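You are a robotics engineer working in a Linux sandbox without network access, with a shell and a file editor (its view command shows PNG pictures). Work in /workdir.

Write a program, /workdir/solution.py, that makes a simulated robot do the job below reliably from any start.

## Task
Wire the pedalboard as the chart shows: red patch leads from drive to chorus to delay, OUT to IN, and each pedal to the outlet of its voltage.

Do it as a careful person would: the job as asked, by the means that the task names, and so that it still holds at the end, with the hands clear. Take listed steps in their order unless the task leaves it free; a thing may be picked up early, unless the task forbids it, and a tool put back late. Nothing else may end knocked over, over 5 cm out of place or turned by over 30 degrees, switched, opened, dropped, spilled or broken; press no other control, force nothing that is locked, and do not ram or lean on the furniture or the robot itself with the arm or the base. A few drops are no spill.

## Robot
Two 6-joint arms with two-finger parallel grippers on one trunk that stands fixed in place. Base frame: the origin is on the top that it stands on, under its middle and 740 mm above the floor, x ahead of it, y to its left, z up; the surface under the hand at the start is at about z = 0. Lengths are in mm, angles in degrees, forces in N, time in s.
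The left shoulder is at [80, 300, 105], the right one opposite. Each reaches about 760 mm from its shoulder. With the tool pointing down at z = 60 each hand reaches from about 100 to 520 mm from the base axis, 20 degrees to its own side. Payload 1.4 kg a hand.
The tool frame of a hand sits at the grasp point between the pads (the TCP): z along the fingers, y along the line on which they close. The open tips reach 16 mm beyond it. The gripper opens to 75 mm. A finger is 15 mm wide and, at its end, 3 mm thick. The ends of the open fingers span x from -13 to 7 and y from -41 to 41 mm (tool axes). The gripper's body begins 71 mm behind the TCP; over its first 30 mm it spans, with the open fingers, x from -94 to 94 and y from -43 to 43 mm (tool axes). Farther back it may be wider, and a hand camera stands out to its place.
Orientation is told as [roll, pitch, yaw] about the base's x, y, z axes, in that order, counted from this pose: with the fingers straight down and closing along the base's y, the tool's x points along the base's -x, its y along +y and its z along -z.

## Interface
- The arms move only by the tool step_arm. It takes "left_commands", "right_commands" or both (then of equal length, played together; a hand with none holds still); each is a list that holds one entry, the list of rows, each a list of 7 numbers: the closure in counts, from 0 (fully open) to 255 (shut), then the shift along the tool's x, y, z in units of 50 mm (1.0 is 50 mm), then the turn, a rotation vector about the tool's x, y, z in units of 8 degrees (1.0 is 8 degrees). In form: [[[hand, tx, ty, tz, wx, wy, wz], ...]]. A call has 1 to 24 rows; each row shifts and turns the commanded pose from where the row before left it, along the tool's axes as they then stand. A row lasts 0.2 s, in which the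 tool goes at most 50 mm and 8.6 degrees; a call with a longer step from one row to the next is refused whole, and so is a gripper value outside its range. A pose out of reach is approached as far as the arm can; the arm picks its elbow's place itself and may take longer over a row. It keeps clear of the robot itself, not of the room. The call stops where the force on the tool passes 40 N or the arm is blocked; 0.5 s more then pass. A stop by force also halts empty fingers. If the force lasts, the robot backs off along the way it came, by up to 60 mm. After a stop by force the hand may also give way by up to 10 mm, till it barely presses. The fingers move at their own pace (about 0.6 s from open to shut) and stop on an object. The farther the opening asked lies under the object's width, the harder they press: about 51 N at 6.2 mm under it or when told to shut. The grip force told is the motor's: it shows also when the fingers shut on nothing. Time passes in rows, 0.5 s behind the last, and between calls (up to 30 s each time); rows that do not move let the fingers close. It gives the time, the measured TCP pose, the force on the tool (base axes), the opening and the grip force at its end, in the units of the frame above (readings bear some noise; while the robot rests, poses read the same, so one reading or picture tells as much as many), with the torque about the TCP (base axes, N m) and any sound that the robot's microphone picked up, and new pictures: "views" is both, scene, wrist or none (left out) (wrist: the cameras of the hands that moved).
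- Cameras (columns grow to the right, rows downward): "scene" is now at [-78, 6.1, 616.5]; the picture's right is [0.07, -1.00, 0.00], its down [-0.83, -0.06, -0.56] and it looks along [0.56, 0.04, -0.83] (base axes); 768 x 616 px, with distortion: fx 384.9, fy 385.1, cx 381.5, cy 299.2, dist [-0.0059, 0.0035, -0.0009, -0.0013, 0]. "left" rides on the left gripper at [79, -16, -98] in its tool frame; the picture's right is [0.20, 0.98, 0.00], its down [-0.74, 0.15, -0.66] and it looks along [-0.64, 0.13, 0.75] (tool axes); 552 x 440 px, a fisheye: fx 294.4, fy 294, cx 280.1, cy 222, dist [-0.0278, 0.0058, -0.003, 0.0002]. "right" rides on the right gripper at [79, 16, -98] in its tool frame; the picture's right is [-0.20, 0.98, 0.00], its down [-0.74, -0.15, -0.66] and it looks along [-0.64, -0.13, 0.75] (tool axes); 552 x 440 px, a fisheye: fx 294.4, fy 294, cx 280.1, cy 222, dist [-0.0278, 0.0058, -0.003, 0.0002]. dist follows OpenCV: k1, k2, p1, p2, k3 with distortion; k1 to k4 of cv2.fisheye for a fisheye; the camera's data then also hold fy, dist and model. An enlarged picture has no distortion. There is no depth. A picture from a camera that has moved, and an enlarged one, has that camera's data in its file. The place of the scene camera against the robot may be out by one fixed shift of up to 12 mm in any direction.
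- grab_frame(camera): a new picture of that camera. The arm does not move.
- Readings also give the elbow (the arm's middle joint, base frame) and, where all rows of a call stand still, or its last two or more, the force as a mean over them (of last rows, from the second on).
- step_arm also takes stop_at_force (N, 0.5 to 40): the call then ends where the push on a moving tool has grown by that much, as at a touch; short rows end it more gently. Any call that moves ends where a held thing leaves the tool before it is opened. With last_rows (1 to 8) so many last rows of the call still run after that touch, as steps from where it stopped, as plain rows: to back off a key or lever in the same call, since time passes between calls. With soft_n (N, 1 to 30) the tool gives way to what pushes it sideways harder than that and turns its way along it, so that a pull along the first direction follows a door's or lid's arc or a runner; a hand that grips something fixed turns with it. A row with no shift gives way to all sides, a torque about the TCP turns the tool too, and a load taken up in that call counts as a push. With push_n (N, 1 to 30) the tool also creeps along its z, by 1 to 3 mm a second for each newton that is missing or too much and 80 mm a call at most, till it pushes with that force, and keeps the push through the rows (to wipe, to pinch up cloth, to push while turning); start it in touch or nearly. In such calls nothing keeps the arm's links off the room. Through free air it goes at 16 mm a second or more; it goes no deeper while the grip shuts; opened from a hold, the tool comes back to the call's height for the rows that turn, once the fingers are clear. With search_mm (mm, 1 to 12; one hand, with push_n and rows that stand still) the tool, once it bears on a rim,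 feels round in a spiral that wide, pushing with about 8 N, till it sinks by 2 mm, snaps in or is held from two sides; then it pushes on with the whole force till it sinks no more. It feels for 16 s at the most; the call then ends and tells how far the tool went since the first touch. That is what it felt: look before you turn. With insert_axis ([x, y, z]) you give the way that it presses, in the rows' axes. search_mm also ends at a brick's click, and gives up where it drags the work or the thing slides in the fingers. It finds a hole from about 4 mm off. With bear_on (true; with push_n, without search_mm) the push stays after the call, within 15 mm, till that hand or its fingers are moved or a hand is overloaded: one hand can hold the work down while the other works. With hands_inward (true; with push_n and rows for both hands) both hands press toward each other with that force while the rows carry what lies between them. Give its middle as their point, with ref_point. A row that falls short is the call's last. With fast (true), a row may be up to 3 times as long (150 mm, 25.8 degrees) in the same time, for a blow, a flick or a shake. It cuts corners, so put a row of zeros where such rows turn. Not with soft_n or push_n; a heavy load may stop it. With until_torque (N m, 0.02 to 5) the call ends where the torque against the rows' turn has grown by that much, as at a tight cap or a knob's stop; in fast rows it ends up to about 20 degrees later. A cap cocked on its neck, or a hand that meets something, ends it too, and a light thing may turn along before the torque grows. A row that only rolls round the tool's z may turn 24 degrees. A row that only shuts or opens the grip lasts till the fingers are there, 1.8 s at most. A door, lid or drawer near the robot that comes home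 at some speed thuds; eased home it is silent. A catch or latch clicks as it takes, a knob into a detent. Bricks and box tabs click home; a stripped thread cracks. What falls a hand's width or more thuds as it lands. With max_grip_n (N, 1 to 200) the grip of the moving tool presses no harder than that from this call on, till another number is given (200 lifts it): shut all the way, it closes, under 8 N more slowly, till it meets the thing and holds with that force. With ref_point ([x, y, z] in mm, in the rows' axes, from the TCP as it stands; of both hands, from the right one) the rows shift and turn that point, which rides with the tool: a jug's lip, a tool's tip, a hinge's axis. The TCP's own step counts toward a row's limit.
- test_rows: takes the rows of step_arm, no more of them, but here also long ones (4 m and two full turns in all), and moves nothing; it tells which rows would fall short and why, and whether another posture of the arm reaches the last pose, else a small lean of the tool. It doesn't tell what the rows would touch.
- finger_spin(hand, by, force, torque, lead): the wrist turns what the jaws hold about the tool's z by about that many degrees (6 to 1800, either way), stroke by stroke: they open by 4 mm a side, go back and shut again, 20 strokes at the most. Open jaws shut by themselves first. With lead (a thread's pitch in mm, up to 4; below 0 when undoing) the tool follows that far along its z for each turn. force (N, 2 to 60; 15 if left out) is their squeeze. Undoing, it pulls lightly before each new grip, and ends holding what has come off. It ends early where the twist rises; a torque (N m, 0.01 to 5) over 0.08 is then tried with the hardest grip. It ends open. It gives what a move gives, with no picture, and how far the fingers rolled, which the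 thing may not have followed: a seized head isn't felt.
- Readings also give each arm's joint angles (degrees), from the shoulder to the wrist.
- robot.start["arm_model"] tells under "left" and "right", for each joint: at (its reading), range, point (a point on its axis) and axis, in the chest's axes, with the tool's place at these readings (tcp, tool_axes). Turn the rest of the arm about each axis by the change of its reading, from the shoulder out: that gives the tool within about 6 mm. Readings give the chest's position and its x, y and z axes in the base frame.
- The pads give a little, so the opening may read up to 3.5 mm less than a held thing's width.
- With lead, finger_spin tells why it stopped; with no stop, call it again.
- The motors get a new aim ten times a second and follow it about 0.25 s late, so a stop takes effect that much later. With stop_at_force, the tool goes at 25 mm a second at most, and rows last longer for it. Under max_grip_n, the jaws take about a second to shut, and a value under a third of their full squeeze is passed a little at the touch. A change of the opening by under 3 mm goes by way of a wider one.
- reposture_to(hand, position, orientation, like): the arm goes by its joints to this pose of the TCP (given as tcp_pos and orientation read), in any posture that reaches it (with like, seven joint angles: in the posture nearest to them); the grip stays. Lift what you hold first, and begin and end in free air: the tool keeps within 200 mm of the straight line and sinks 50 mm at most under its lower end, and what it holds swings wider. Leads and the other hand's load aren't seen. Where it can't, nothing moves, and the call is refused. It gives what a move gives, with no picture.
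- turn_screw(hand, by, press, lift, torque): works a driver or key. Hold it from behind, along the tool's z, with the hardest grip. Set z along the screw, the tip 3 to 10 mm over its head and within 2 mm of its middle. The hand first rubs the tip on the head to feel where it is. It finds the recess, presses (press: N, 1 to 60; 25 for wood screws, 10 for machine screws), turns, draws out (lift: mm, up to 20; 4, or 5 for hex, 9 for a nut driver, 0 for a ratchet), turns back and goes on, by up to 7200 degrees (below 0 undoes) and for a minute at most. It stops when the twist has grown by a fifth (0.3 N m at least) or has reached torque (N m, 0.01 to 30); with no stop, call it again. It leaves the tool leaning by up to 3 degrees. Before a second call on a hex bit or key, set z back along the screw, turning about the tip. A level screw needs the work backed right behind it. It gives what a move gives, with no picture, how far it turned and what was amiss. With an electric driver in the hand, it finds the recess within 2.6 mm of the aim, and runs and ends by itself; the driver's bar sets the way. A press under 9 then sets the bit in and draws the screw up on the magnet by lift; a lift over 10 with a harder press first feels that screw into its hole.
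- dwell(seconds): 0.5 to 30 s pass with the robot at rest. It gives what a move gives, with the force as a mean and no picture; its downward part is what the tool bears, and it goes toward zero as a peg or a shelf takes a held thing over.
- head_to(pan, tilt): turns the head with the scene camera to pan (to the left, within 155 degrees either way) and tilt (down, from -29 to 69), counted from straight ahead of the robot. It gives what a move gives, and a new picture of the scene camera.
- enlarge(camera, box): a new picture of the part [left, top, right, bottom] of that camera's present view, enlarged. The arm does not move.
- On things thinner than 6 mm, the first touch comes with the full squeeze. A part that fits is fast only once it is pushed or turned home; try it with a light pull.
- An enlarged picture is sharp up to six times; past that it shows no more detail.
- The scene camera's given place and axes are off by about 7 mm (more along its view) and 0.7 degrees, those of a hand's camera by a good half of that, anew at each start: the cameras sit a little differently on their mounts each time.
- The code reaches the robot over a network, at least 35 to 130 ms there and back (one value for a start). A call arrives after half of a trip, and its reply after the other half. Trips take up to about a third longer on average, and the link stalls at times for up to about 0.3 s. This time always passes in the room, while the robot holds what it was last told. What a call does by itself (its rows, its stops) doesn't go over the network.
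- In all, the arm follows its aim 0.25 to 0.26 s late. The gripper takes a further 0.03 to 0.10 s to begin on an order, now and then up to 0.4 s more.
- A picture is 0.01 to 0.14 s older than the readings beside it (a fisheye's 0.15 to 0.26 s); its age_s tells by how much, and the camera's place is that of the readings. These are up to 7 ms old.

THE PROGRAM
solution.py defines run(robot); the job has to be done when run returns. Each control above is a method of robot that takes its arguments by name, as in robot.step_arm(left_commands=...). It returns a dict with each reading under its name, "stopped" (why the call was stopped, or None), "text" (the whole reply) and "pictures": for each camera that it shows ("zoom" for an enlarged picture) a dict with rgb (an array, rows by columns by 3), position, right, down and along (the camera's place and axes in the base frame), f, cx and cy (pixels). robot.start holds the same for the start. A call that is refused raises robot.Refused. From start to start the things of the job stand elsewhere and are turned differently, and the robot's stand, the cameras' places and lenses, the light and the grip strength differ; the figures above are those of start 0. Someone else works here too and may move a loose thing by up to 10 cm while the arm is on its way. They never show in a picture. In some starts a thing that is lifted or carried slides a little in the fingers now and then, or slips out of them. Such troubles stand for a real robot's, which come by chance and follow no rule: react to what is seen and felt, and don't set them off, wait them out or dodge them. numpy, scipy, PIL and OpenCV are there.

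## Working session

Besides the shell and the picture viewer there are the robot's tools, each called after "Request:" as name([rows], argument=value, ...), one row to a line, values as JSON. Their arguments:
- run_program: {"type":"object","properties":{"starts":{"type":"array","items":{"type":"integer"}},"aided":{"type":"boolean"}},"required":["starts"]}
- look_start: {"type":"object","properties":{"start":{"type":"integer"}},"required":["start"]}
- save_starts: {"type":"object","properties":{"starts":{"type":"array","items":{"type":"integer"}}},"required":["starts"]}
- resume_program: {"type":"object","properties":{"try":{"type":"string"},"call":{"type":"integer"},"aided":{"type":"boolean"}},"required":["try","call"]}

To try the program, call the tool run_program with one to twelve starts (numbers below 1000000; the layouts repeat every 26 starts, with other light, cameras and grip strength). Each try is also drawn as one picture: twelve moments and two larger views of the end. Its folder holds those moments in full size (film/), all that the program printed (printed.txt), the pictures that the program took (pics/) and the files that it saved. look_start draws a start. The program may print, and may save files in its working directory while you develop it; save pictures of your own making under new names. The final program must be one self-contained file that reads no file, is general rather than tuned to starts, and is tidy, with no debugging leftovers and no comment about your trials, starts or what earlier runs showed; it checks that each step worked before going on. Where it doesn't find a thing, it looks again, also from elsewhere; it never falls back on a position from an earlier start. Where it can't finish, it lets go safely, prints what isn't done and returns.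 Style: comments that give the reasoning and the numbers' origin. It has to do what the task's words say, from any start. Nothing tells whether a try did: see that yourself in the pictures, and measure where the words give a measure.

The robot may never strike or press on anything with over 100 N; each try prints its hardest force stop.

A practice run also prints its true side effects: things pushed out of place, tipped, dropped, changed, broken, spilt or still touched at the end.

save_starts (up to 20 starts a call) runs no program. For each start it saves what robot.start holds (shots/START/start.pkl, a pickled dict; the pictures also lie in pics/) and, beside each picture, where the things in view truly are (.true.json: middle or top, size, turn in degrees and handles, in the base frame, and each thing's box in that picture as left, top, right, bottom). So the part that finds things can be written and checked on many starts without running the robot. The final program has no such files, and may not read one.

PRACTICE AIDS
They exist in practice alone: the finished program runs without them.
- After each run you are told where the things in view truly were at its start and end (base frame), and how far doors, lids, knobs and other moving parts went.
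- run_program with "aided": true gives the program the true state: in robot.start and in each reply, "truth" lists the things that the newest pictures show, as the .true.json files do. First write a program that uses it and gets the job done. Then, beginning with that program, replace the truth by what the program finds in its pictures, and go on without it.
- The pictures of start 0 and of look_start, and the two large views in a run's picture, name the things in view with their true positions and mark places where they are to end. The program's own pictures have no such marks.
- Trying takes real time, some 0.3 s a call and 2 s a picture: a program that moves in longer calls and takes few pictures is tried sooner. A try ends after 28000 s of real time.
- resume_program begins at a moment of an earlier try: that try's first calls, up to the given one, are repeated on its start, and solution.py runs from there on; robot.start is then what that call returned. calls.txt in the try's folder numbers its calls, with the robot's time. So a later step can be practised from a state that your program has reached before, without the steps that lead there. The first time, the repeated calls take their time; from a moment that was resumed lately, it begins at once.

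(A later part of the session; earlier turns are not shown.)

```bash
cd /workdir && cat src/60_bench.py
```

```text
# ---------------------------------------------------------------------------------------------
# The bench: what is known of the scene, and how it is kept up to date
# ---------------------------------------------------------------------------------------------
def hand_points(opening):
    """Points on the outside of the fingers, the gripper's body, its camera and the wrist (tool axes)."""
    points = [(x, side * (opening / 2 + out), CORNER[2] - up)
              for up in (0, 7, 15, 25, 40, 60) for side in (-1, 1) for out in (0, 3 + 0.4 * up)
              for x in np.linspace(-1 - 0.75 * up, 6 + 0.3 * up, 4)]
    points += itertools.product((-94, -60, -25, 10), (-48, 0, 48), (-71, -130))
    points += itertools.product((71, 105), (-33, 0, 33), (-88, -122))
    return np.array(points, float)


class Bench:
    def __init__(self, robot):
        self.robot = robot
        self.left, self.right = self.arms = [Arm(robot, side) for side in ("left", "right")]
        self.left.other, self.right.other = self.right, self.left
        self.ends = [End(kind) for kind in [PATCH] * 4 + [BARREL] * 6]
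        for k, end in enumerate(self.ends):
            end.mate = self.ends[k ^ 1]
        self.beliefs = {PATCH: {}, BARREL: {}}    # what speaks against each way to pair the plugs
        self.scene = self.views = self.overhead = None
        self.labels = []
        self.feeds = []                           # the power connections, for drive, chorus and delay
        self.misses = []                          # where fingers have come down in vain

    @property
    def filled(self):
        return {end.socket: end for end in self.ends if end.socket}

    def plugs_in(self, link):
        """How many of a connection's two sockets are filled."""
        return sum(socket in self.filled for socket in link[1:])

    @property
    def marks(self):
        return [mark for mark in HOLES if mark.socket not in self.filled] + self.labels

    def missed(self, points):
        """What it costs to take hold where that has failed before."""
        return 4 * sum(np.linalg.norm(points - miss, axis=-1) < 15 for miss in self.misses)

    def paid_out(self, end, spot):
        """Note that the lead has hung from this end, so that the plug now at the spot is its mate."""
        end.mate.places, end.mate.laid = [spot], True
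        beliefs = self.beliefs[end.kind]
        beliefs.update({pairing: CERTAIN for pairing in beliefs if frozenset((end, end.mate)) not in pairing})

    def enlarge_table(self, wide):
        """Three-fold enlargements of the table: left and right in front of the board, and beside it."""
        return [enlarged(self.robot, "scene", wide, wide.pixels(np.array([x, y, 0.0])), np.array([256, 205]))
                for x, y in ((-130, 130), (-130, -280), (110, -370))]

    def find_frame(self):
        """Find the board for the first time, turning the head if it has to. Returns the pictures."""
        for pan, tilt in ((0, 56), (15, 52), (-15, 52), (0, 45)):
            wide = View(self.robot.head_to(pan=pan, tilt=tilt)["pictures"]["scene"])
            board = find_board(wide)
            if board is None:
                continue
            wide.pose = board.inv() @ wide.told
            coarse_register(wide, [12, 12, 12, 0.8, 0.8, 0.8])
            views = self.enlarge_table(wide)
            if len(register(views[:2], self.marks, [10, 10, 10, 0.5, 0.5, 0.5], (8, 3))) < 6:
                continue
            wide.pose = views[2].pose = views[0].pose
            self.labels = print_marks(views[:2])
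            self.feeds = self.feeds or [(BARREL, ("supply", k), (pedal, POWER))
                                        for pedal, k in zip(PEDALS, outlets_for_pedals(views[:2]))]
            base = wide.pose @ wide.told.inv()    # the robot stands on the same table, so it is level
            board = base.inv()
            for arm in self.arms:
                arm.base = Pose(turn(heading(board.R[:, 0]) * Z), board.p * [1, 1, 0]).inv()
            self.scene = wide
            return views
        raise Setback("the pedalboard isn't in sight")

    def follow_frame(self):
        """The head stands still, so what its pictures show to have changed is the board's slide
        over the table. The frame goes with the board. Returns the pictures, None if it is lost."""
        wide = View(self.robot.grab_frame(camera="scene")["pictures"]["scene"])
        wide.pose = before = self.scene.pose
        flat = [15, 15, 0.01, 0.001, 0.001, 3]
        for search in (False, True):
            if search:
                wide.pose = self.left.base.inv() @ before
                board = find_board(wide)
                if board is None:
                    return None
                wide.pose = board.inv() @ wide.pose
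                coarse_register(wide, [20, 20, 0.01, 0.001, 0.001, 2])
            views = self.enlarge_table(wide)
            if len(register(views[:2], self.marks, flat, (8, 3))) >= 8:
                wide.pose = views[2].pose = views[0].pose
                for arm in self.arms:
                    arm.base = wide.pose @ before.inv() @ arm.base
                self.scene = wide
                return views
        return None

    def look_down(self, place):
        """A map of the table round a place, from a hand camera 230 mm above it. None if none gets there."""
        options = [(arm, tool_pose([*(place + 30 * way_of(yaw)), 130], yaw)) for arm in self.arms for yaw in range(-90, 91, 30)]
        options = [(arm, tool) for arm, tool in options if arm.slack(tool) > 6 and self.room(tool, OPEN) > 15]
        if not options:
            return None
        arm, tool = max(options, key=lambda option: option[0].slack(option[1]))
        arm.move(tool, speed=48, rest=2)
        view = arm.zoom(place @ [X, Y] + 70 * np.array([X, -X, Y, -Y]))
        arm.park()
        return Overhead([view])

    def look(self, closer_at=()):
        """Take the arms out of the way, and find the board and all loose plugs."""
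        closer = [maps for maps in map(self.look_down, closer_at) if maps]
        for arm in self.arms:
            arm.park()
        views = (self.scene and self.follow_frame()) or self.find_frame()
        self.overhead, self.views = Overhead(views + [self.scene]), views
        for hole, view in itertools.product(HOLES, views[:2]):    # a plug can be pulled out again by its cable
            if hole.socket in self.filled and hole.find(view, 2.5, tones(view)[0]) is not None:
                print(f"Setback: a plug has come out of the {hole.socket[0]}")
                self.filled[hole.socket].unplug()
        for kind in (PATCH, BARREL):
            ends = [end for end in self.ends if end.kind is kind]
            if not all(end.socket for end in ends):
                identify(self.overhead, ends, {end: self.projected(end) for end in ends if end.socket},
                         self.beliefs[kind], closer)

    def projected(self, end):
        """Where a plug in a socket shows in the table's plane."""
        kind = end.kind
        boot = self.overhead.shows_at(SOCKETS[end.socket] + (kind.home - kind.length) * X)
        return Lying(kind, boot + (kind.body / 2 + 10) * X, 0.0)

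    def depths(self):
        """How deep each plug sits in its socket, by six-fold enlargements; None where it doesn't show clearly."""
        depths, no_hand = {}, Pose(p=-1000 * Z)
        for name, (y, *_) in BOXES.items():
            ends = [end for socket, end in self.filled.items() if socket[0] == name]
            if ends:
                view = enlarged(self.robot, "scene", self.scene, self.scene.pixels([-20, y, SOCKET_Z]), np.array([128, 103]))
                register([view], self.marks, [0.5, 0.5, 0.5, 0.05, 0.05, 0.05], (2.5,))
            for end in ends:
                home = Pose(p=SOCKETS[end.socket] + MOUTH + end.kind.home * X)
                plug, strength = fit_plug(view, end.kind, home, [5, 0.5, 0.5, 1, 1], no_hand, 0)
                print("   depth", end.socket, round(strength, 2), plug.minus(home))
                depths[end] = plug.p[0] if strength > 0.25 else None
        return depths

    def sight(self, arm, rough=False):
        """The tool's true pose by the marks that its camera sees; None if they aren't found.
        rough: the arm's model may still be centimetres off, so begin with the boxes' colours."""
        view = arm.view()
        believed = view.pose
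        if rough:
            coarse_register(view, [15, 15, 15, 3, 3, 3])
        found = register([view], self.marks, [5, 5, 5, 2, 2, 2] if rough else [3, 3, 3, 1, 1, 1], (12, 6, 2.5))
        print("   sight", arm.side, len(found), view.pose.minus(believed))
        if len(found) < (8 if rough else 3) or sum(not mark.socket for _, mark, _ in found) < 2:
            return None                           # holes alone could be taken for their neighbours
        return view.pose @ arm.mount.inv()

    def find_fingertips(self, arm):
        """The fingers are what stays dark in pictures from several places over the table; their
        tips show where the camera truly sits."""
        out = 1 if arm is self.left else -1
        arm.opening, brightest = 70, 0
        for k, (x, y) in enumerate(((235, 160), (215, 120), (245, 90), (225, 50), (250, 130), (225, 190), (210, 80))):
            go(arm, arm.base @ tool_pose([x, y * out, 90], -45 * out), speed=48, rest=2)
            tips = arm.zoom(arm.pose([CORNER + 40 * Y, CORNER - 40 * Y]))
            tips.rgb = brightest = np.maximum(brightest, tips.rgb)
            tips.pose = arm.mount
            shift = fingertip_shift(tips, arm.gap)
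            print("   tips", shift)
            if k >= 2 and shift is not None:
                arm.mount = arm.mount.shifted(-shift)
                return
        raise Setback(f"the {arm.side} camera doesn't show the fingertips clearly")

    def calibrate(self, arm):
        """Look at the board from several postures, to learn the arm's errors."""
        self.find_fingertips(arm)
        out = 1 if arm is self.left else -1
        middle = BOXES["chorus" if arm is self.left else "delay"][0]
        for x, aside, z, yaw, pitch in ((-170, 70, 90, 10, 5), (-110, 120, 100, -25, 20), (-100, 30, 110, 0, 20),
                                        (-140, -20, 130, 15, 25), (-190, 110, 90, -10, 0), (-130, 60, 90, -15, 15),
                                        (-110, -40, 100, -20, 10), (-90, 80, 100, 10, 10)):
            tool = tool_pose([x, middle + aside * out, z], yaw * out, pitch)
            if len(arm.sights) < 3 and arm.slack(tool) > 8 and arm.room(tool) > 20:
                if arm.move(tool, speed=48, rest=2):
                    arm.park()
                    continue
                tool = self.sight(arm, rough=not arm.sights)
                if tool is not None:
                    arm.learn(tool @ arm.mount)
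        print("   errors", arm.errors)
        if len(arm.sights) < 2:
            raise Setback(f"the {arm.side} camera doesn't find the board")

    def obstacles(self):
        """Boxes (low corner, high corner) that the hands must keep out of."""
        boxes = [BOARD,
                 ((175, -220, 0), (400, 220, 320)),               # the chart behind it
                 ((-900, -900, 0), (900, WALL + 15, 900))]
        for name, (y, half, depth, top, _) in BOXES.items():
            boxes.append(((0, y - half, 0), (depth, y + half, top)))
            if name in PEDALS:                    # knobs and switch
                boxes.append(((22, y - half, 0), (depth, y + half, top + 22)))
        for socket, end in self.filled.items():
            y, r = SOCKETS[socket][1], end.kind.radius
            boxes.append(((end.kind.home - end.kind.length, y - r, 0), (0, y + r, SOCKET_Z + r)))
            if end.kind is PATCH:                 # its stiff cable stands out before it bends
                boxes.append(((-70, y - 2, 0), (0, y + 2, SOCKET_Z)))
        return np.array(boxes, float)

    def room(self, tool, opening):
        """The least distance between the hand in this pose and an obstacle."""
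        points, boxes = tool(hand_points(opening))[:, None], self.obstacles()
        gaps = np.maximum(np.maximum(boxes[:, 0] - points, points - boxes[:, 1]), 0)
        return np.linalg.norm(gaps, axis=-1).min()
```

```bash
cd /workdir && cat src/70_hand.py
```

```text
# ---------------------------------------------------------------------------------------------
# What a hand does with a plug or a cable
# ---------------------------------------------------------------------------------------------
HOVER = 24.0                                      # fingertips over the table for a close look: 10 above a plug
CARRY = 70.0                                      # a carried plug's height: the fingers clear plugged ones by 17
LIFT = 50.0                                       # the least by which an arm must be able to rise from a grip
HANG = BARREL.cable + 2 * BARREL.length - BARREL.grips[0]      # a power lead, from the fingertips to its other tip
TOP = HANG + 100                                  # held this high, it hangs clear of the knobs
HOISTING = np.linspace(130, HANG - 15, 12)        # the hand's heights as it raises a lead
# The hand's heights as it lets a lead down. At first it draws the tip over the table, to stop its swing and aim it.
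PAYING_OUT = np.r_[HANG - 15, HANG - 15, np.linspace(HANG - 30, CARRY, 18)]
FLEX = 0.3                                        # mm that the readings run ahead for each newton of push
SKEW = 3.5                                        # mm more on each side for pads that stand 25 degrees askew
FINGER = 22.5                                     # a finger leaning 20 degrees meets a box this far ahead of CORNER


def fingers_at(point, yaw, pitch):
    """The tool's pose with its fingertips' corners at this point."""
    return tool_pose(point, yaw, pitch) @ Pose(p=-CORNER)


def grip_on(kind, s, pitch, reverse=False):
    """A lying plug's pose in tool axes, with the fingertips on the table s mm behind its tip."""
    return fingers_at(np.zeros(3), 180 * reverse, pitch).inv() @ plug_pose([s, 0, kind.radius], 0)


def opening_for(radius):
    return 2 * radius + 10                        # 5 mm a side: twice the error after a close look


def raised(pose, z):
    return Pose(pose.R, pose.p * [1, 1, 0] + z * Z)


def above(arm, tool, z):
    """The pose raised to this height, or as far as the arm reaches there."""
    return next((raised(tool, h) for h in np.arange(z, tool.p[2], -10) if arm.slack(raised(tool, h)) > 1), tool)


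def check_arrival(arm, goal, stopped):
    miss = goal.minus(arm.pose)
    if stopped and (stopped != "out of reach" or np.linalg.norm(miss[:3]) > 8):
        raise Setback(f"the {arm.side} arm was stopped ({stopped})")
    if np.linalg.norm(miss[:3]) > 20 or np.linalg.norm(miss[3:]) > 7:     # friction leaves up to 14 mm and 3 degrees
        print("   held back", miss)
        arm.move(arm.pose, free=False)            # give way, or it would spring off once it lets go
        raise Setback(f"the {arm.side} arm was held back")


def go(arm, *goals, **options):
    """A move through free air."""
    check_arrival(arm, goals[-1], arm.move(*goals, **options))


def draw(arm, *goals):
    """A move with a lead in the hand, checked every 25 mm. The soft arm yields about 3 mm for each
    newton, so a snag shows before the pull is at the 10 N that draw a plug out of its socket."""
    for q in arm.way_through(goals, 25):
        check_arrival(arm, arm.pose_at(q), arm.play(arm.rows_along([q])))


def come_over(arm, tool):
    """Bring the empty hand to just above a pose, from well above the knobs."""
    go(arm, above(arm, tool, 125), tool.shifted(HOVER * Z), speed=45, rest=2)


def come_down(arm, tool, *heights):
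    """Lower the fingers by short steps to these heights over a pose on the table. Aimed 1 mm into
    the table, the soft joints rest them on it with a few newtons."""
    for height in heights:
        if arm.creep(tool.shifted(height * Z)):
            raise Setback(f"the {arm.side} arm was stopped on its way down")
        print("   down", height, arm.pose.minus(tool.shifted(height * Z)), arm.force)


def check_hold(arm, radius):
    """The pads give, so the opening reads up to 3 mm under the width of what they hold."""
    if not -3.2 < arm.gap - 2 * radius < 0.5:
        raise Setback(f"the {arm.side} hand holds {arm.gap:.1f} mm instead of {2 * radius:.1f}")


def enclose(arm, tool, kind, askew):
    """Bring the fingers down round a lying plug. Returns whether they got there, rather than onto it.
    They close to just over its width while they are still above any cable on the table, and so
    sweep none in. If they press already, there is a cable on the plug."""
    come_down(arm, tool, HOVER - 5, HOVER - 8, 6.5)
    arm.holding = True
    arm.grip(2 * kind.radius + 1 + (2 * SKEW + 2) * askew)
    print("   round", arm.gap, arm.squeeze)
    if arm.squeeze > 7:
        raise Setback(f"there is more than the {kind.name} plug between the fingers")
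    come_down(arm, tool, -1)
    return arm.pose.p[2] - tool.p[2] < 5.5


def grasp(arm, kind):
    arm.holding = True
    arm.grip(0)
    check_hold(arm, kind.radius)


def pinch(arm, kind):
    """Take a cable lightly, with the fingers asked to go 2 mm under its width: the full squeeze
    would press it into the pads."""
    arm.holding = True
    arm.grip(2 * kind.cable_radius - 2)
    print("   pinch", arm.gap, arm.squeeze)
    if arm.squeeze < 3.5 or arm.gap > 2 * kind.cable_radius + 0.8:
        raise Setback(f"the {arm.side} hand doesn't feel one {kind.name} cable")


def close_look(arm, kind, guess, sigma, wider=None):
    """The plug's pose in an enlarged picture of the hand camera. Clear outlines score over 0.5.
    wider: the spread for a second search, as a plug that rests on cables can lie askew."""
    view = arm.zoom(guess([0 * X, -kind.length * X]))
    plug, strength = fit_plug(view, kind, guess, sigma, arm.pose, arm.gap)
    if wider and strength < 0.45:
        other, better = fit_plug(view, kind, guess, wider, arm.pose, arm.gap)
        print("   wider", round(strength, 2), round(better, 2))
        if better > max(0.4, strength + 0.08):
            plug, strength = other, better
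    print("   fit", round(strength, 2), guess.R.T @ (plug(-kind.back * X) - guess(-kind.back * X)), guess.R.T @ plug.minus(guess)[3:])
    note("fit", view=view.pose, kind=kind.name, guess=guess, plug=plug, tool=arm.pose, gap=arm.gap, sigma=sigma)
    if strength < 0.3:
        raise Setback(f"the {kind.name} plug isn't where it should be")
    return plug


def find_cable(arm, kind, tool):
    """How far to the side of the fingertips' place a cable lies. Red and black are both dark in
    green; the best line of a cable's width counts, the nearer the better."""
    centre, step, r = tool(CORNER) + kind.cable_radius * Z, 0.4, kind.cable_radius
    view = arm.zoom(centre + np.outer([-20, 20], tool.R[:, 1]))
    offsets, best = np.arange(-40, 41) * step, (0.35, None)
    for angle in range(-24, 25, 8):
        aside = about(Z, angle) @ tool.R[:, 1]
        green = np.nan_to_num(view.sample(grid(centre, aside, np.cross(Z, aside), 16, 7, step))[..., 1])
        dark = ramp(green / (np.percentile(green, 80) + 1), 0.75, 0.45).mean(0)
        band = np.convolve(dark, np.abs(offsets) < r, "same") * step / (2 * r)
        flanks = np.interp(offsets + np.array([[-2 * r - 1], [2 * r + 1]]), offsets, band)
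        score = band - 0.3 * flanks.sum(0) - (offsets / 22) ** 2 - (angle / 80) ** 2
        if score.max() > best[0]:
            best = score.max(), offsets[score.argmax()] * aside
    print("   cable at", best)
    if best[1] is None:
        raise Setback(f"the {kind.name} cable isn't where it should be")
    return best[1]


def let_go(arm):
    """Open just enough and rise straight up."""
    arm.grip(min(arm.gap + 9, OPEN) if arm.holding else arm.opening)
    arm.holding = False
    tool = arm.pose
    arm.move(above(arm, tool, tool.p[2] + 20), above(arm, tool, max(tool.p[2] + 25, 120)), speed=30, rest=0)


def tilted(kind, plug, rise):
    """A plug's pose, turned about its middle to point this many degrees upwards."""
    ahead = (kind.pin + kind.body / 2) * X
    R = about(Z, heading(plug.R[:, 0])) @ about(Y, -rise)
    return Pose(R, plug(-ahead) + R @ ahead)


def pick(bench, arm, end, tool, held, height):
    """Take a lying plug and lift it to a height. Its cable may hold its tail up, and the hand then
    leans with it as far as it can. Returns its pose in tool axes, as near to `held` as that allows."""
    kind, plug, opening = end.kind, end.seen.pose, arm.opening
    swing = plug.inv() @ tool @ held              # how the closing fingers will turn it
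    come_over(arm, tool)
    for again in (True, False):
        plug = close_look(arm, kind, plug, [5, 5, 2.5, 2, 6], [8, 8, 6, 10, 16])
        rise = np.degrees(np.arcsin(plug.R[2, 0]))
        rise *= abs(rise) > 7                     # less is the fit's own error
        plug = tilted(kind, plug, rise)
        tools = [tilted(kind, plug, share * rise) @ swing @ held.inv() for share in (1, 0.7, 0.4, 0)]
        tool = next((t for t in tools if arm.slack(t) > 2 and bench.room(t, arm.opening) > 1), tools[-1])
        end.stirred = end.mate.stirred = True
        if rise:
            print("   tilted", rise, tool.minus(tools[0]))
            go(arm, tool.shifted((HOVER + 5) * Z), speed=15)
        if enclose(arm, tool, kind, abs(swing.R[1, 0]) > 0.1) or not again:
            break
        arm.grip(opening)
        go(arm, arm.pose.shifted(15 * Z), tool.shifted(HOVER * Z), speed=15, rest=2)
    grasp(arm, kind)
    # Near the board it may lie under the deck or a plugged plug, so draw it out low first.
    x, y, _ = plug([0 * X, -kind.length * X]).T
    out = tool.shifted([-max(0, x.max() + 48) * (np.abs(y).min() < BOARD[1][1] and x.min() < 0), 0, 5])
    draw(arm, tool.shifted(3 * Z), out, above(arm, out, tool.p[2] + height))
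    print("   gap", arm.gap)
    check_hold(arm, kind.radius)
    return tool.inv() @ plug @ swing


def lay(arm, end, held, spot, via=()):
    """Put the held plug down at a spot, without a drop."""
    tool = spot.pose @ held.inv()
    draw(arm, *[plug @ held.inv() for plug in via], tool.shifted(LIFT * Z))
    check_hold(arm, end.kind.radius)
    arm.move(tool.shifted(10 * Z), tool, speed=15, free=False)
    end.places, end.laid = [spot], True
    let_go(arm)


def tow(arm, end, tool, goal):
    """Pinch a lead's cable and draw it low over the table, so that the plug follows from under
    whatever lies on it. 15 mm clears other cables and plugs."""
    come_over(arm, tool)
    tool = tool.shifted(find_cable(arm, end.kind, tool))
    end.stirred = end.mate.stirred = True
    come_down(arm, tool, HOVER - 5, HOVER - 8)
    for height in (-2, -5, -8):                   # till the table holds it back; far from the board the model errs by 5 mm
        come_down(arm, tool, height)
        if arm.pose.p[2] > tool.p[2] + height + 2.5:
            break
    pinch(arm, end.kind)
    draw(arm, tool.shifted(15 * Z), goal.shifted((15 + tool(CORNER)[2]) * Z), goal.shifted(3 * Z))
    print("   towed", arm.gap, arm.pose.minus(goal), arm.force)
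    let_go(arm)


def aloft(arm, points, z):
    """The tool's poses with the fingertips this high over points. It heads away from the shoulder,
    and the higher it is the more it pitches up, as the arm's reach demands."""
    points = np.asarray(points, float)
    z = np.broadcast_to(z, points.shape[:-1])
    yaw = heading((points - arm.base(arm.chain.points[0])[:2]).T)
    return fingers_at(points @ [X, Y] + z[..., None] * Z, yaw, np.interp(z, (160, 290, TOP), (20, 45, 125)))


def glide(arm, point, z):
    """A move that starts and ends gently. It lasts for three swings of the hanging lead, and so adds
    next to none. It bends round the shoulder, near which the arm would have to swing too fast."""
    shoulder, start, t = arm.base(arm.chain.points[0])[:2], arm.pose_at(arm.aim)(CORNER), np.linspace(0, 1, 23)
    way = start + np.outer(t - np.sin(2 * np.pi * t) / (2 * np.pi), [*point, z] - start)
    out = np.linalg.norm(way[:, :2] - shoulder, axis=1, keepdims=True)
    points = shoulder + unit(way[:, :2] - shoulder) * np.maximum(out, min(out[0, 0], out[-1, 0], 260))
    go(arm, *[aloft(arm, p, h) for p, h in zip(points[1:], way[1:, 2])], speed=49, free=False)


def hoist(arm, end, point):
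    """Raise the held plug over a point till its whole lead hangs free of all the others. A free
    lead bends the soft wrist by under 2 degrees; each newton of pull adds about one."""
    for z in HOISTING:
        tool = aloft(arm, point, z)
        go(arm, tool, speed=25, free=False)
        print("   up", round(z), tool.minus(arm.pose), arm.gap)
        if np.linalg.norm(tool.minus(arm.pose)[3:]) > 4:
            end.caught = end.mate.caught = True
            raise Setback(f"the {end.kind.name} lead is caught")
    glide(arm, point, TOP)
    check_hold(arm, end.kind.radius)


def pay_out(arm, end, path):
    """Let the hanging lead down along a path. Its other plug comes to lie at the start, pointing away from it."""
    glide(arm, path[0], TOP)
    glide(arm, path[0], PAYING_OUT[0])
    go(arm, *[aloft(arm, point, z) for point, z in zip(path[1:-1], PAYING_OUT[1:-1])], speed=22, rest=0)
    check_hold(arm, end.kind.radius)


class Plugging:
    """A plug in the hand on its way into a socket, steered by the hand camera."""

    def __init__(self, bench, arm, end, socket, held):
        self.bench, self.arm, self.end, self.socket, self.held = bench, arm, end, socket, held
        self.kind, self.mouth = end.kind, Pose(p=SOCKETS[socket] + MOUTH)
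        self.error = np.zeros(6)                  # the plug's true pose against the arm's model of it
        self.misjudged = np.zeros(3)              # where the camera shows the plug, against where it is

    def tool_at(self, depth, aside=np.zeros(3)):
        return self.mouth.shifted(depth * X + aside).nudged(-self.error) @ self.held.inv()

    def felt(self):
        """The tip's place against the socket's mouth, by the readings."""
        return (self.arm.pose @ self.held).p + self.error[:3] - self.mouth.p

    def seen(self, learn=False):
        """The same by the camera, which also brings the error up to date."""
        arm, tool = self.arm, self.bench.sight(self.arm)
        if tool is None:
            raise Setback("the hand camera doesn't find the board where it was")
        if learn and np.linalg.norm(tool.p - arm.pose.p) < 8:
            arm.learn(tool @ arm.mount)
        self.error = (tool @ self.held).shifted(-self.misjudged).minus(arm.pose @ self.held)
        print("   tip", (tool @ self.held).minus(self.mouth), arm.force, arm.gap)
        return self.felt()

    def pushing(self, depth, force, speed):
        way = self.arm.way_through([self.tool_at(depth + FLEX * force)], speed)
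        return self.arm.rows_along(way, (force * X, self.held.p))

    def look_at_grip(self):
        """See how the plug really sits in the fingers."""
        arm = self.arm
        check_hold(arm, self.kind.radius)
        self.held = arm.pose.inv() @ close_look(arm, self.kind, arm.pose @ self.held, [3.5, 0.8, 2, 4, 1.5])
        if -self.held.inv()(CORNER)[0] < 0.6 * self.kind.home + FINGER:       # from there it can be pushed on
            raise Setback("the grip is too near the tip for the plug to go in")

    def approach(self, via, height):
        """Come down before the socket, once the board is seen to be still in its place."""
        arm, rise = self.arm, (height - SOCKET_Z) * Z
        depth = next((d for d in (-28, -22) if arm.room(self.tool_at(d, rise)) > 10), -16)
        draw(arm, *[plug @ self.held.inv() for plug in via], self.tool_at(depth, rise))
        arm.play(arm.still(1))
        check_hold(arm, self.kind.radius)
        self.seen()
        go(arm, self.tool_at(-16), rest=2)

    def set_in(self):
        """Set the tip into the mouth; its chamfer finds the hole from 2 mm off. The push comes
        only then, as in free air the wrist would carry the tip upwards."""
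        arm = self.arm
        self.look_at_grip()
        self.seen(learn=True)
        go(arm, self.tool_at(-13), self.tool_at(-9), speed=6, rest=2)
        self.seen()
        for step in range(5):
            depth = self.felt()[0]
            if depth > -3:                        # no room left to line up in
                go(arm, self.tool_at(-12), self.tool_at(-9), speed=6)
            arm.creep(self.tool_at(max(self.felt()[0] + 1.5, -6)), 6)
            print("   before", self.felt())
            if np.linalg.norm(self.felt()[1:]) < 0.7 + 0.15 * step:
                break
        arm.creep(self.tool_at(3), 4)
        print("   touched", self.felt())
        arm.play(self.pushing(3.5, 2, 3) + arm.still(2))
        print("   entered", self.felt())

    def press(self):
        """Push till the plug snaps home. The aim sweeps ahead at a steady force, which keeps the
        wrist from bending and jamming the pin. Over 16 N the board would slide. Between the pushes
        the arm relaxes, which lets a tip on the rim slide in. Returns the depth that it gets to."""
        arm, kind, depth = self.arm, self.kind, self.felt()[0]
        self.end.socket, self.end.seen, self.end.home = self.socket, None, False
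        for k, force in enumerate(kind.forces):
            arm.play(self.pushing(depth - 1, force, 4) + self.pushing(kind.home + 1, force, 2.2) + arm.still(1))
            heard = arm.heard
            print("   pushed", force, self.felt(), arm.force, arm.heard)
            arm.play(self.pushing(min(self.felt()[0] - FLEX * force, kind.home), 0, 4) + arm.still(1))
            depth = kind.home if "snap" in heard + arm.heard else self.seen()[0]
            self.end.home = depth > kind.home - 0.7
            if self.end.home or depth < (0.5, 3.5, 3.5)[k]:
                break
        return depth

    def insert(self):
        """Bring the plug from before its socket into it, and let go."""
        for _ in range(3):
            self.set_in()
            depth = self.press()
            if depth >= 3.5:
                return let_go(self.arm)
            # The tip stands on the face, so whatever depth the camera showed was its own error,
            # which lies along its line of sight.
            self.end.socket = None
            ray = self.mouth.p - (self.arm.pose @ self.arm.mount).p
            self.misjudged = self.misjudged + np.clip(depth, -2.5, 2.5) * ray / ray[0]
            print("   on the rim", depth, self.misjudged)
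            go(self.arm, self.tool_at(-16), speed=8, rest=2, free=False)
        raise Setback(f"the {self.kind.name} plug doesn't enter its socket")

    def take_again(self, depth):
        """Take hold of a plug that sits part of the way in its socket."""
        arm = self.arm
        arm.opening = opening_for(self.kind.radius)
        come_over(arm, self.tool_at(depth))
        self.seen()
        try:
            plug = close_look(arm, self.kind, self.tool_at(depth) @ self.held, [4, 1, 1, 2, 2])
        except Setback:
            self.end.unplug()
            raise
        tool = plug @ self.held.inv()
        go(arm, tool.shifted(HOVER * Z), tool, speed=12)
        grasp(arm, self.kind)

    def pull_out(self):
        """Draw the plug straight out of its socket, and lift it."""
        arm, self.end.home = self.arm, False
        self.take_again(self.kind.home)
        for force in (4, 8, 12):                  # no more than it takes, as the arm springs back when it comes
            arm.play(self.pushing(self.kind.home, -force, 4) + self.pushing(-25, -force, 2.5) + arm.still(1))
            print("   pulled", self.felt(), arm.force, arm.heard)
            if self.felt()[0] < -15:
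                self.end.unplug()
                go(arm, self.tool_at(-28), self.tool_at(-28, (CARRY - SOCKET_Z) * Z), speed=15, free=False)
                return check_hold(arm, self.kind.radius)
        arm.move(arm.pose, free=False)
        let_go(arm)
        raise Setback(f"the {self.kind.name} plug doesn't come out")
```

```bash
cd /workdir && cat src/80_plan.py
```

```text
# ---------------------------------------------------------------------------------------------
# Weighing moves. Costs are in rough units of risk: 0 is a clean move, 4 is as bad as a move more.
# ---------------------------------------------------------------------------------------------
NEVER = 1000.0
TABLE_X, TABLE_Y = TABLE[..., 0], TABLE[..., 1]
PATCH_ZONE = (TABLE_Y > -40) & (TABLE_X < 0)      # where the red leads are handled, and end as loops
FRONT = (TABLE_Y > -200) & (TABLE_X < 0)          # that, and where both arms reach to hand a plug over


def leeway(arm, tool):
    """Degrees left to the arm's nearest joint limit, at a pose and on rising from it."""
    return np.minimum(arm.slack(tool), arm.slack(tool.shifted(LIFT * Z)))


def toll(slack):
    """What a pose costs an arm: nothing well within its joints' ranges, NEVER at their ends."""
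    return np.where(slack < 4, NEVER, 2 * ramp(slack, 15, 0))


def strain(arm, tool):
    return toll(leeway(arm, tool))


def socket_strain(arm, kind, socket, held):
    way = [[x, 0, z] for x in (kind.home + 4, -16) for z in (0, CARRY - SOCKET_Z)]
    return toll(arm.slack(Pose(p=SOCKETS[socket] + way) @ held.inv()).min())


def distances(taken):
    """From each cell to the nearest taken one; below zero within them."""
    inside, outside = (cv2.distanceTransform(m.astype(np.uint8), cv2.DIST_L2, 3) for m in (taken, ~taken))
    return outside - inside


def hoisting_place(bench, arm):
    """The nearest place to the hand that is well off the board, and where the arm reaches all the way up."""
    places = TABLE[::15, ::15, :2][distances(bench.overhead.board)[::15, ::15] > 60]
    slack = np.min([arm.slack(aloft(arm, places, z)) for z in (*HOISTING, TOP)], 0)
    return places[np.argmin(np.linalg.norm(places - arm.pose(CORNER)[:2], axis=1) + 25 * toll(slack - 4))]


def sink(bench, arm):
    """Bring a hoisted plug down to where plugs are carried."""
    height = arm.pose(CORNER)[2]
    if height > HOISTING[0]:
        point = hoisting_place(bench, arm)
        arm.move(*[aloft(arm, point, z) for z in np.linspace(height, 100, 8)], speed=25, free=False)


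class Move:
    """Something an arm could do with an end: "plug" it in, "carry" it to a spot, "tow" it, or "hoist"
    it, lay its mate at a spot and plug it in. tools: where the hand takes hold, and where it lets go."""

    def __init__(self, cost, what, end, arm, tools, **details):
        self.what, self.end, self.arm, self.tools = what, end, arm, tools
        self.held = self.socket = self.spot = self.path = self.opening = None
        tried = end.tried + end.mate.tried * (what == "tow")
        self.cost = float(cost) + 2.0 * tried.count(what)          # don't go on with what doesn't help
        self.__dict__.update(details)


class Ground:
    """The table as it matters to one loose end: what else lies there, and what can be done with it.

    socket: where it is to go next, if anywhere. reserved: a map of where it must not lie."""

    def __init__(self, bench, end, socket=None, reserved=False):
        self.bench, self.end, self.kind, self.socket = bench, end, end.kind, socket
        self.grip = grip_on(end.kind, end.kind.grips[0], 20)
        self.takers = [arm for arm in bench.arms if socket and any(
            socket_strain(arm, end.kind, socket, grip_on(end.kind, end.kind.grips[0], pitch)) < NEVER
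            for pitch in (20, 30))] or bench.arms
        maps = bench.overhead.maps
        self.things = (np.maximum(maps["solid"], maps["red"]) > 0.5).astype(np.uint8)
        for other in bench.ends:
            if other.socket:                      # the map shows raised cables out of their place
                paint(self.things, SOCKETS[other.socket] - [0 * X, 1.5 * other.kind.length * X], 5, 1)
            elif other.seen:
                paint(self.things, other.seen.at(np.array([4, other.kind.back - 4])), 2 * other.kind.radius, 1)
        self.all = distances(self.things > 0)
        self.others = self.without((end, 130))
        # Besides, a plug is hard to take within 45 mm of the board or where it can't be seen.
        self.off_table = (maps["hidden"] > 0) | ((TABLE_X > -30) & (np.abs(TABLE_Y) < 268))
        self.off_table |= (TABLE_X < bench.left.base.p[0] + PLINTH) | (TABLE_Y < -520)
        self.barred = self.off_table | reserved

    def without(self, *parts):
        """The map of things without some plugs, each with a length of its cable, and their shadows."""
        things = self.things.copy()
        for end, length in parts:
            if end.seen and end.cable is not None:
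                paint(things, end.seen.at(np.array([2, end.kind.length - 4])), 2 * end.kind.radius + 6, 0)
                paint(things, end.cable[:int(length / LINK)], 2 * end.kind.cable_radius + 5, 0)
        return cv2.morphologyEx(things, cv2.MORPH_OPEN, disc(3)) > 0

    def awkward(self, free, plugs):
        """How hard a stack of lying plugs would be to take for the socket, given a map of free distances."""
        room = free[cells(plugs.at(np.linspace(0, self.kind.length, 5)[:, None]))].min(0)
        tool = plugs.pose @ self.grip.inv()
        slack = np.max([leeway(arm, tool) for arm in self.takers], 0)
        return np.maximum(0, 28 - room) / 4 + (9 if self.socket else 4) * ramp(slack, 30, 0) ** 2

    def crowding(self, plug, s, reverse, r):
        """What it costs that other things lie where the fingers come down, on both sides of this radius."""
        along, aside = np.meshgrid(s + (1 if reverse else -1) * np.arange(-3, 15.0), np.arange(r + 4, r + 11))
        return 16 * max(self.others[cells(plug.at(along) + side * aside[..., None] * way_of(plug.yaw + 90))].mean()
                        for side in (-1, 1))

    def covering(self):
        """What it costs that a cable runs onto the plug, as an unbroken straight line shows. If it
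        lies on top, it gets shut in between the fingers and carried off, and pulls its own plugs out."""
        plug, maps = self.end.seen, self.bench.overhead.maps
        starts = plug.at(np.arange(0, self.kind.back + 3, 2.0)) + np.array([-3, 0, 3])[:, None, None] * way_of(plug.yaw + 90)
        rays = cells(starts.reshape(-1, 1, 1, 2) + way_of(np.arange(0, 360, 6.0))[:, None] * np.arange(36)[:, None])
        unbroken = np.cumprod(np.maximum(maps["solid"][rays], maps["red"][rays]) > 0.5, -1)
        foreign = self.others & (distances(self.bench.overhead.board) > 12)       # the board and its shadow are dark too
        return 9 * ramp((unbroken * foreign[rays]).sum(-1).max(), 9, 17)

    def opening(self, move):
        """The fingers come down as wide apart as the neighbours allow, up to 11 mm a side."""
        towing, tool = move.what == "tow", move.tools[0]
        radius, things = (self.kind.cable_radius, self.things) if towing else (self.kind.radius, self.others)
        least = opening_for(radius + SKEW * (not towing and abs((tool.inv() @ self.end.seen.pose).R[1, 0]) > 0.1))
        for opening in (2 * radius + 22, max(least, 2 * radius + 16)):
            aside = np.arange(radius + 7, opening / 2 + 7)
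            under = tool(list(itertools.product((-6, 0, 6, 10), np.r_[-aside, aside], CORNER[2:])))
            if not things[cells(under)].any() and self.bench.room(tool, opening) > 5:
                return opening
        return least

    def grips(self):
        """The ways to take the plug: cost, arm, the tool's pose, the plug's pose in tool axes, and whether
        it can go into a socket when held so. Fingers that come down askew turn it as they close."""
        kind, plug = self.kind, self.end.seen
        doubt = self.covering() + 20 * max(0, 0.75 - plug.score)
        for reverse, pitch, shorter, askew in itertools.product((False, True), (20, 30, 8), (0, 11), (0, -25, 25)):
            options, radius = [], kind.radius + SKEW * bool(askew)
            for s in kind.grips:
                s -= shorter + 7                  # the pads' middle; they reach 14 mm ahead of their corners
                turned = Lying(kind, plug.at(s) + (s - kind.pin - kind.body / 2) * way_of(plug.yaw + askew), plug.yaw + askew)
                s += -7 if reverse else 7
                held = grip_on(kind, s, pitch, reverse)
                tool = turned.pose @ held.inv()
                room = self.bench.room(tool, opening_for(radius))
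                options.append((self.crowding(turned, s, reverse, radius) + self.bench.missed(turned.at(s))
                                + 0.2 * len(options) + max(0, 5 - room) / 2 + NEVER * (room < 0.5), tool, held))
            cost, tool, held = min(options, key=lambda option: option[0])
            for arm in self.bench.arms:
                total = cost + doubt + abs(pitch - 20) / 12 + shorter / 11 + abs(askew) / 14 + strain(arm, tool)
                if total < NEVER:
                    yield total, arm, tool, held, pitch >= 20 and not (reverse or shorter)

    def reach_of_cable(self, points, length):
        """The cost of drawing a point of the lead to these places, with that much cable to its mate."""
        mate = self.end.mate
        if not mate.socket:
            return 0.0
        span = np.linalg.norm(points - SOCKETS[mate.socket][:2] - (self.kind.home - self.kind.length) * X[:2], axis=-1)
        return 50 * np.maximum(0, (span + 20) / max(length, 1) - 0.8)

    def over_loops(self, points):
        """The cost of drawing a power lead to these places across the red loops, which would prop it up."""
        if self.kind is PATCH or not self.bench.ends[0].socket:
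            return 0.0
        mate = self.end.mate
        anchor = SOCKETS[mate.socket][:2] - 60 * X[:2] if mate.socket else (mate.seen or self.end.seen).middle
        red = cv2.dilate(self.bench.overhead.maps["red"], disc(21)) > 0.5
        return 12.0 * red[cells(np.linspace(points, anchor, 40))].any(0)

    def carries(self, cost, arm, tool, held):
        """The best spots to lay the plug with this grip. To put it back as it lay helps nothing."""
        kind, plug = self.kind, self.end.seen
        spots = np.array(list(itertools.product(range(-70, -300, -15), range(-440, 300, 15), range(-100, 101, 20))), float)
        middles, yaws = spots[:, :2], spots[:, 2]
        laid, swing = Lying(kind, middles, yaws), (plug.yaw - yaws + 180) % 360 - 180
        sprung = Lying(kind, middles, yaws + np.clip(0.4 * swing, -40, 40))       # let go, the cable turns it back
        free = distances(self.others | self.barred)
        effort = np.linalg.norm(middles - plug.middle, axis=1) / 150 + np.abs(swing) / 70
        total = (np.maximum(self.awkward(free, laid), self.awkward(free, sprung)) + effort + 8 * (effort < 0.35)
                 + self.reach_of_cable(laid.at(kind.length), kind.cable) + strain(arm, laid.pose @ held.inv())
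                 + self.over_loops(laid.at(kind.length)))
        for k in np.argsort(total)[:30]:
            spot = Lying(kind, middles[k], yaws[k])
            tools = [tool, spot.pose @ held.inv()]
            if total[k] < NEVER and self.bench.room(tools[1], opening_for(kind.radius)) > 8:
                yield Move(cost + 3 + total[k], "carry", self.end, arm, tools, held=held, spot=spot)

    def doubts(self, line):
        """For each point of a traced cable: at how many points before it another cable runs so
        close that the trace could have changed over to it."""
        aside = unit(np.gradient(line, axis=0)) @ [[0, 1], [-1, 0]]
        offsets = np.array([-3.5, -2, 2, 3.5]) + 2 * self.kind.cable_radius * np.array([-1, -1, 1, 1])
        return np.cumsum((self.all[cells(line + offsets[:, None, None] * aside)] < 0).any(0))

    def tows(self, with_mate=False, length=None):
        """The best ways to tow the plug by its cable. Like a trailer, the piece from the pinch to
        the plug swings into line with the pull: tan(a / 2) shrinks by e for each of its lengths.
        length: how much cable there is to the other plug, if not all of it."""
        end, kind, line = self.end, self.kind, self.end.cable
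        if len(line) < 8:
            return
        claimed = self.bench.overhead.claimed
        doubled = (np.linalg.norm(line[:, None] - line, axis=-1) < 7).sum(1) > 4      # there both strands would be pinched
        doubts = 0.25 * self.doubts(line) + 6 * claimed[cells(line)] + 5 * doubled
        free = distances(self.without((end, kind.cable), *[(end.mate, 0)] * int(with_mate)) | self.barred)
        ways, lengths = (a.ravel() for a in np.meshgrid(np.arange(0, 360, 15.0), np.arange(30, 240, 25.0)))
        pulls, options = lengths[:, None] * way_of(ways), []

        def trail(plug, pinch, arc):
            rod = pinch - plug.middle
            askew = (heading(rod) - ways + 180) % 360 - 180
            swing = np.degrees(2 * np.arctan(np.tan(np.radians(askew / 2)) * np.exp(-lengths / np.linalg.norm(rod)))) - askew
            taut = (np.abs(askew) < 80) & (np.linalg.norm(rod) > 0.7 * (arc + kind.body / 2 + 10))
            middles = np.where(taut[:, None], pinch + pulls - np.linalg.norm(rod) * way_of(heading(rod) + swing), plug.middle)
            return taut, Lying(kind, middles, plug.yaw + swing * taut), swing

        for i in range(4, len(line) - 3, 2):
            pinch, yaw, rest = line[i], heading(line[i - 2] - line[i + 2]), (length or kind.cable) - i * LINK
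            if self.all[cells(pinch)] > 1 or self.bench.overhead.maps["hidden"][cells(pinch)]:
                continue
            fingers = pinch + np.array([-10, 10])[:, None] * way_of(yaw + 90)
            taut, plugs, swing = trail(end.seen, pinch, i * LINK)
            cost = (self.awkward(free, plugs) + lengths / 150 + np.abs(swing) / 40 + i * LINK / 300 + NEVER * ~taut
                    + self.reach_of_cable(pinch + pulls, rest) + self.bench.missed(pinch) + self.over_loops(pinch + pulls) + doubts[i]
                    + 1.5 * max(0, 7 - self.all[cells(fingers)].min())            # a neighbour could be caught
                    + 4 * claimed[cells(np.linspace(pinch, pinch + pulls, 80))].max(0)    # it would get woven in
                    + (max(0, 120 - rest) / 8 if end.mate.socket else 0))         # there it hangs in the air
            if with_mate:
                mates = trail(end.mate.seen, pinch, rest)[1]
                cost += self.awkward(free, mates) + np.maximum(0, 30 - np.linalg.norm(mates.middle - plugs.middle, axis=1)) / 2
            for arm, way in itertools.product(self.bench.arms, (yaw, yaw + 180)):
                first = strain(arm, fingers_at([*pinch, 0], way, 5))
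                if first < NEVER:
                    total = cost + first + strain(arm, fingers_at(np.c_[pinch + pulls, 0 * ways], way + swing, 5))
                    options += [(total[k], arm, pinch, way, pulls[k], swing[k], plugs.middle[k], plugs.yaw[k])
                                for k in np.argsort(total)[:10] if total[k] < NEVER]
        for cost, arm, pinch, yaw, pull, swing, *spot in sorted(options, key=lambda option: option[0])[:250]:
            tools = [fingers_at([*(pinch + t * pull), 0], yaw + t * swing, 5) for t in np.linspace(0, 1, 5)]
            if all(self.bench.room(tool, opening_for(kind.cable_radius)) > 4 for tool in tools):
                yield Move(3.5 + cost, "tow", end, arm, tools, spot=Lying(kind, *spot))

    def pay_out(self, arm, socket):
        """The best way to lay this end, with its lead hanging from a hand that is bound for a socket:
        cost, spot and the hand's path. A lead keeps the fold at its middle, so it comes to lie as a V
        from where the plug lands to the socket, with legs that span 250 mm. The hand follows that
        V, as far towards the robot as it reaches. A wide V to the right leaves the middle free; to
        the left there is room only for a narrow one, which can shove the plug against the board."""
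        kind, bench, goal = self.kind, self.bench, SOCKETS[socket][:2]
        chords = np.array(list(itertools.product(range(-120, 270, 15), range(-345, 190, 15))), float)
        chords = chords[(np.abs(chords[:, 1]) > np.maximum(60, np.abs(chords[:, 0]))) & (np.linalg.norm(chords, axis=1) < 380)]
        widths = np.linalg.norm(chords, axis=1)
        landings = goal + (kind.home - kind.length) * X[:2] + chords
        depths = np.sqrt(250 ** 2 - widths ** 2 / 4) * np.sign(chords[:, 1])
        backs = depths[:, None] * unit(chords) @ [[0, 1], [-1, 0]]
        yaws = heading((chords / 2 - 0.7 * backs).T)              # the legs splay outwards
        laid = Lying(kind, landings - 35 * way_of(yaws), yaws)
        free = distances(self.without((self.end, kind.cable), (self.end.mate, kind.cable)) | self.barred)
        ground = distances(self.off_table | PATCH_ZONE)
        cost = (np.minimum(self.awkward(free, laid), 6 + Ground(bench, self.end).awkward(free, laid))     # or one move more
                + np.maximum(0, 50 - free[cells(laid.middle)]) / 10 + np.maximum(0, 10 - free[cells(landings)]) / 6
                + np.where(chords[:, 1] < 0, np.abs(widths - 300) / 70, 9)
                + NEVER * (ground[cells(landings)] < 5) + toll(arm.slack(aloft(arm, landings, TOP))))
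        k, shares = (a.ravel() for a in np.meshgrid(np.argsort(cost)[:150], (1, 0.8, 0.6, 0.4)))
        folds = landings[k] - chords[k] / 2 + shares[:, None] * backs[k]
        front = goal - [120, 0] + 0 * folds
        paths = np.concatenate([np.linspace(landings[k], folds, 9, False), np.linspace(folds, front, 8, False),
                                np.linspace(front, front + [55, 0], 3)]).swapaxes(0, 1)
        plugs = np.array([end.seen.middle for end in bench.ends
                          if end.seen and not end.socket and end not in (self.end, self.end.mate)] + [TABLE[0, 0, :2]])
        slack = arm.slack(aloft(arm, paths.reshape(-1, 2), np.tile(PAYING_OUT, len(k)))).reshape(len(k), -1).min(1)
        cost = (cost[k] + 3 * (1 - shares) + toll(slack - 4) + np.maximum(0, 25 - ground[cells(paths[:, 3:-1])].min(1)) / 6
                + (np.maximum(0, 35 - np.linalg.norm(paths[:, :, None] - plugs, axis=-1).min(1)) / 12).sum(1))
        best = cost.argmin()
        return cost[best], Lying(kind, laid.middle[k[best]], yaws[k[best]]), paths[best]

    def all_carries(self):
        best = {}
        for cost, arm, tool, held, _ in sorted(self.grips(), key=lambda grip: grip[0]):
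            best.setdefault((arm, held.R[0, 0] > 0), (cost, arm, tool, held))
        return [move for grip in best.values() for move in itertools.islice(self.carries(*grip), 3)]

    def moves(self, mates=None):
        """All that is worth weighing for this end. mates: the ground for its mate, if the lead is to be hoisted."""
        moves, ways, least = [], {}, NEVER
        if mates:                                 # whatever comes first, the mate has to be laid in the end
            ways = {arm: mates.pay_out(arm, self.socket) for arm in self.takers}
            least = min(way[0] for way in ways.values())
            self.takers = [arm for arm in self.takers if ways[arm][0] < least + 5]
        # A plug that may belong to another lead is better laid out in the open first, where its cable shows.
        doubt = 2 * max(0, 4 - self.end.sureness) * bool(self.end.mate.socket)
        for cost, arm, tool, held, forward in self.grips() if self.socket else []:
            cost += doubt + socket_strain(arm, self.kind, self.socket, held) if forward else NEVER
            if cost < NEVER and least < NEVER and arm in ways:
                laying, spot, path = ways[arm]
                moves.append(Move(cost + laying - least, "hoist", self.end, arm, [tool],
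                                  held=held, socket=self.socket, spot=spot, path=path))
            elif cost < NEVER:
                moves.append(Move(cost, "plug", self.end, arm, [tool], held=held, socket=self.socket))
        moves = [move for move in sorted(moves, key=lambda move: move.cost)[:6] if move.arm.clears(move.tools)]
        if not any(move.cost < 3.5 for move in moves):
            moves += self.all_carries() + list(itertools.islice(self.tows(), 8))
        return [move for move in moves if move.cost < NEVER]
```

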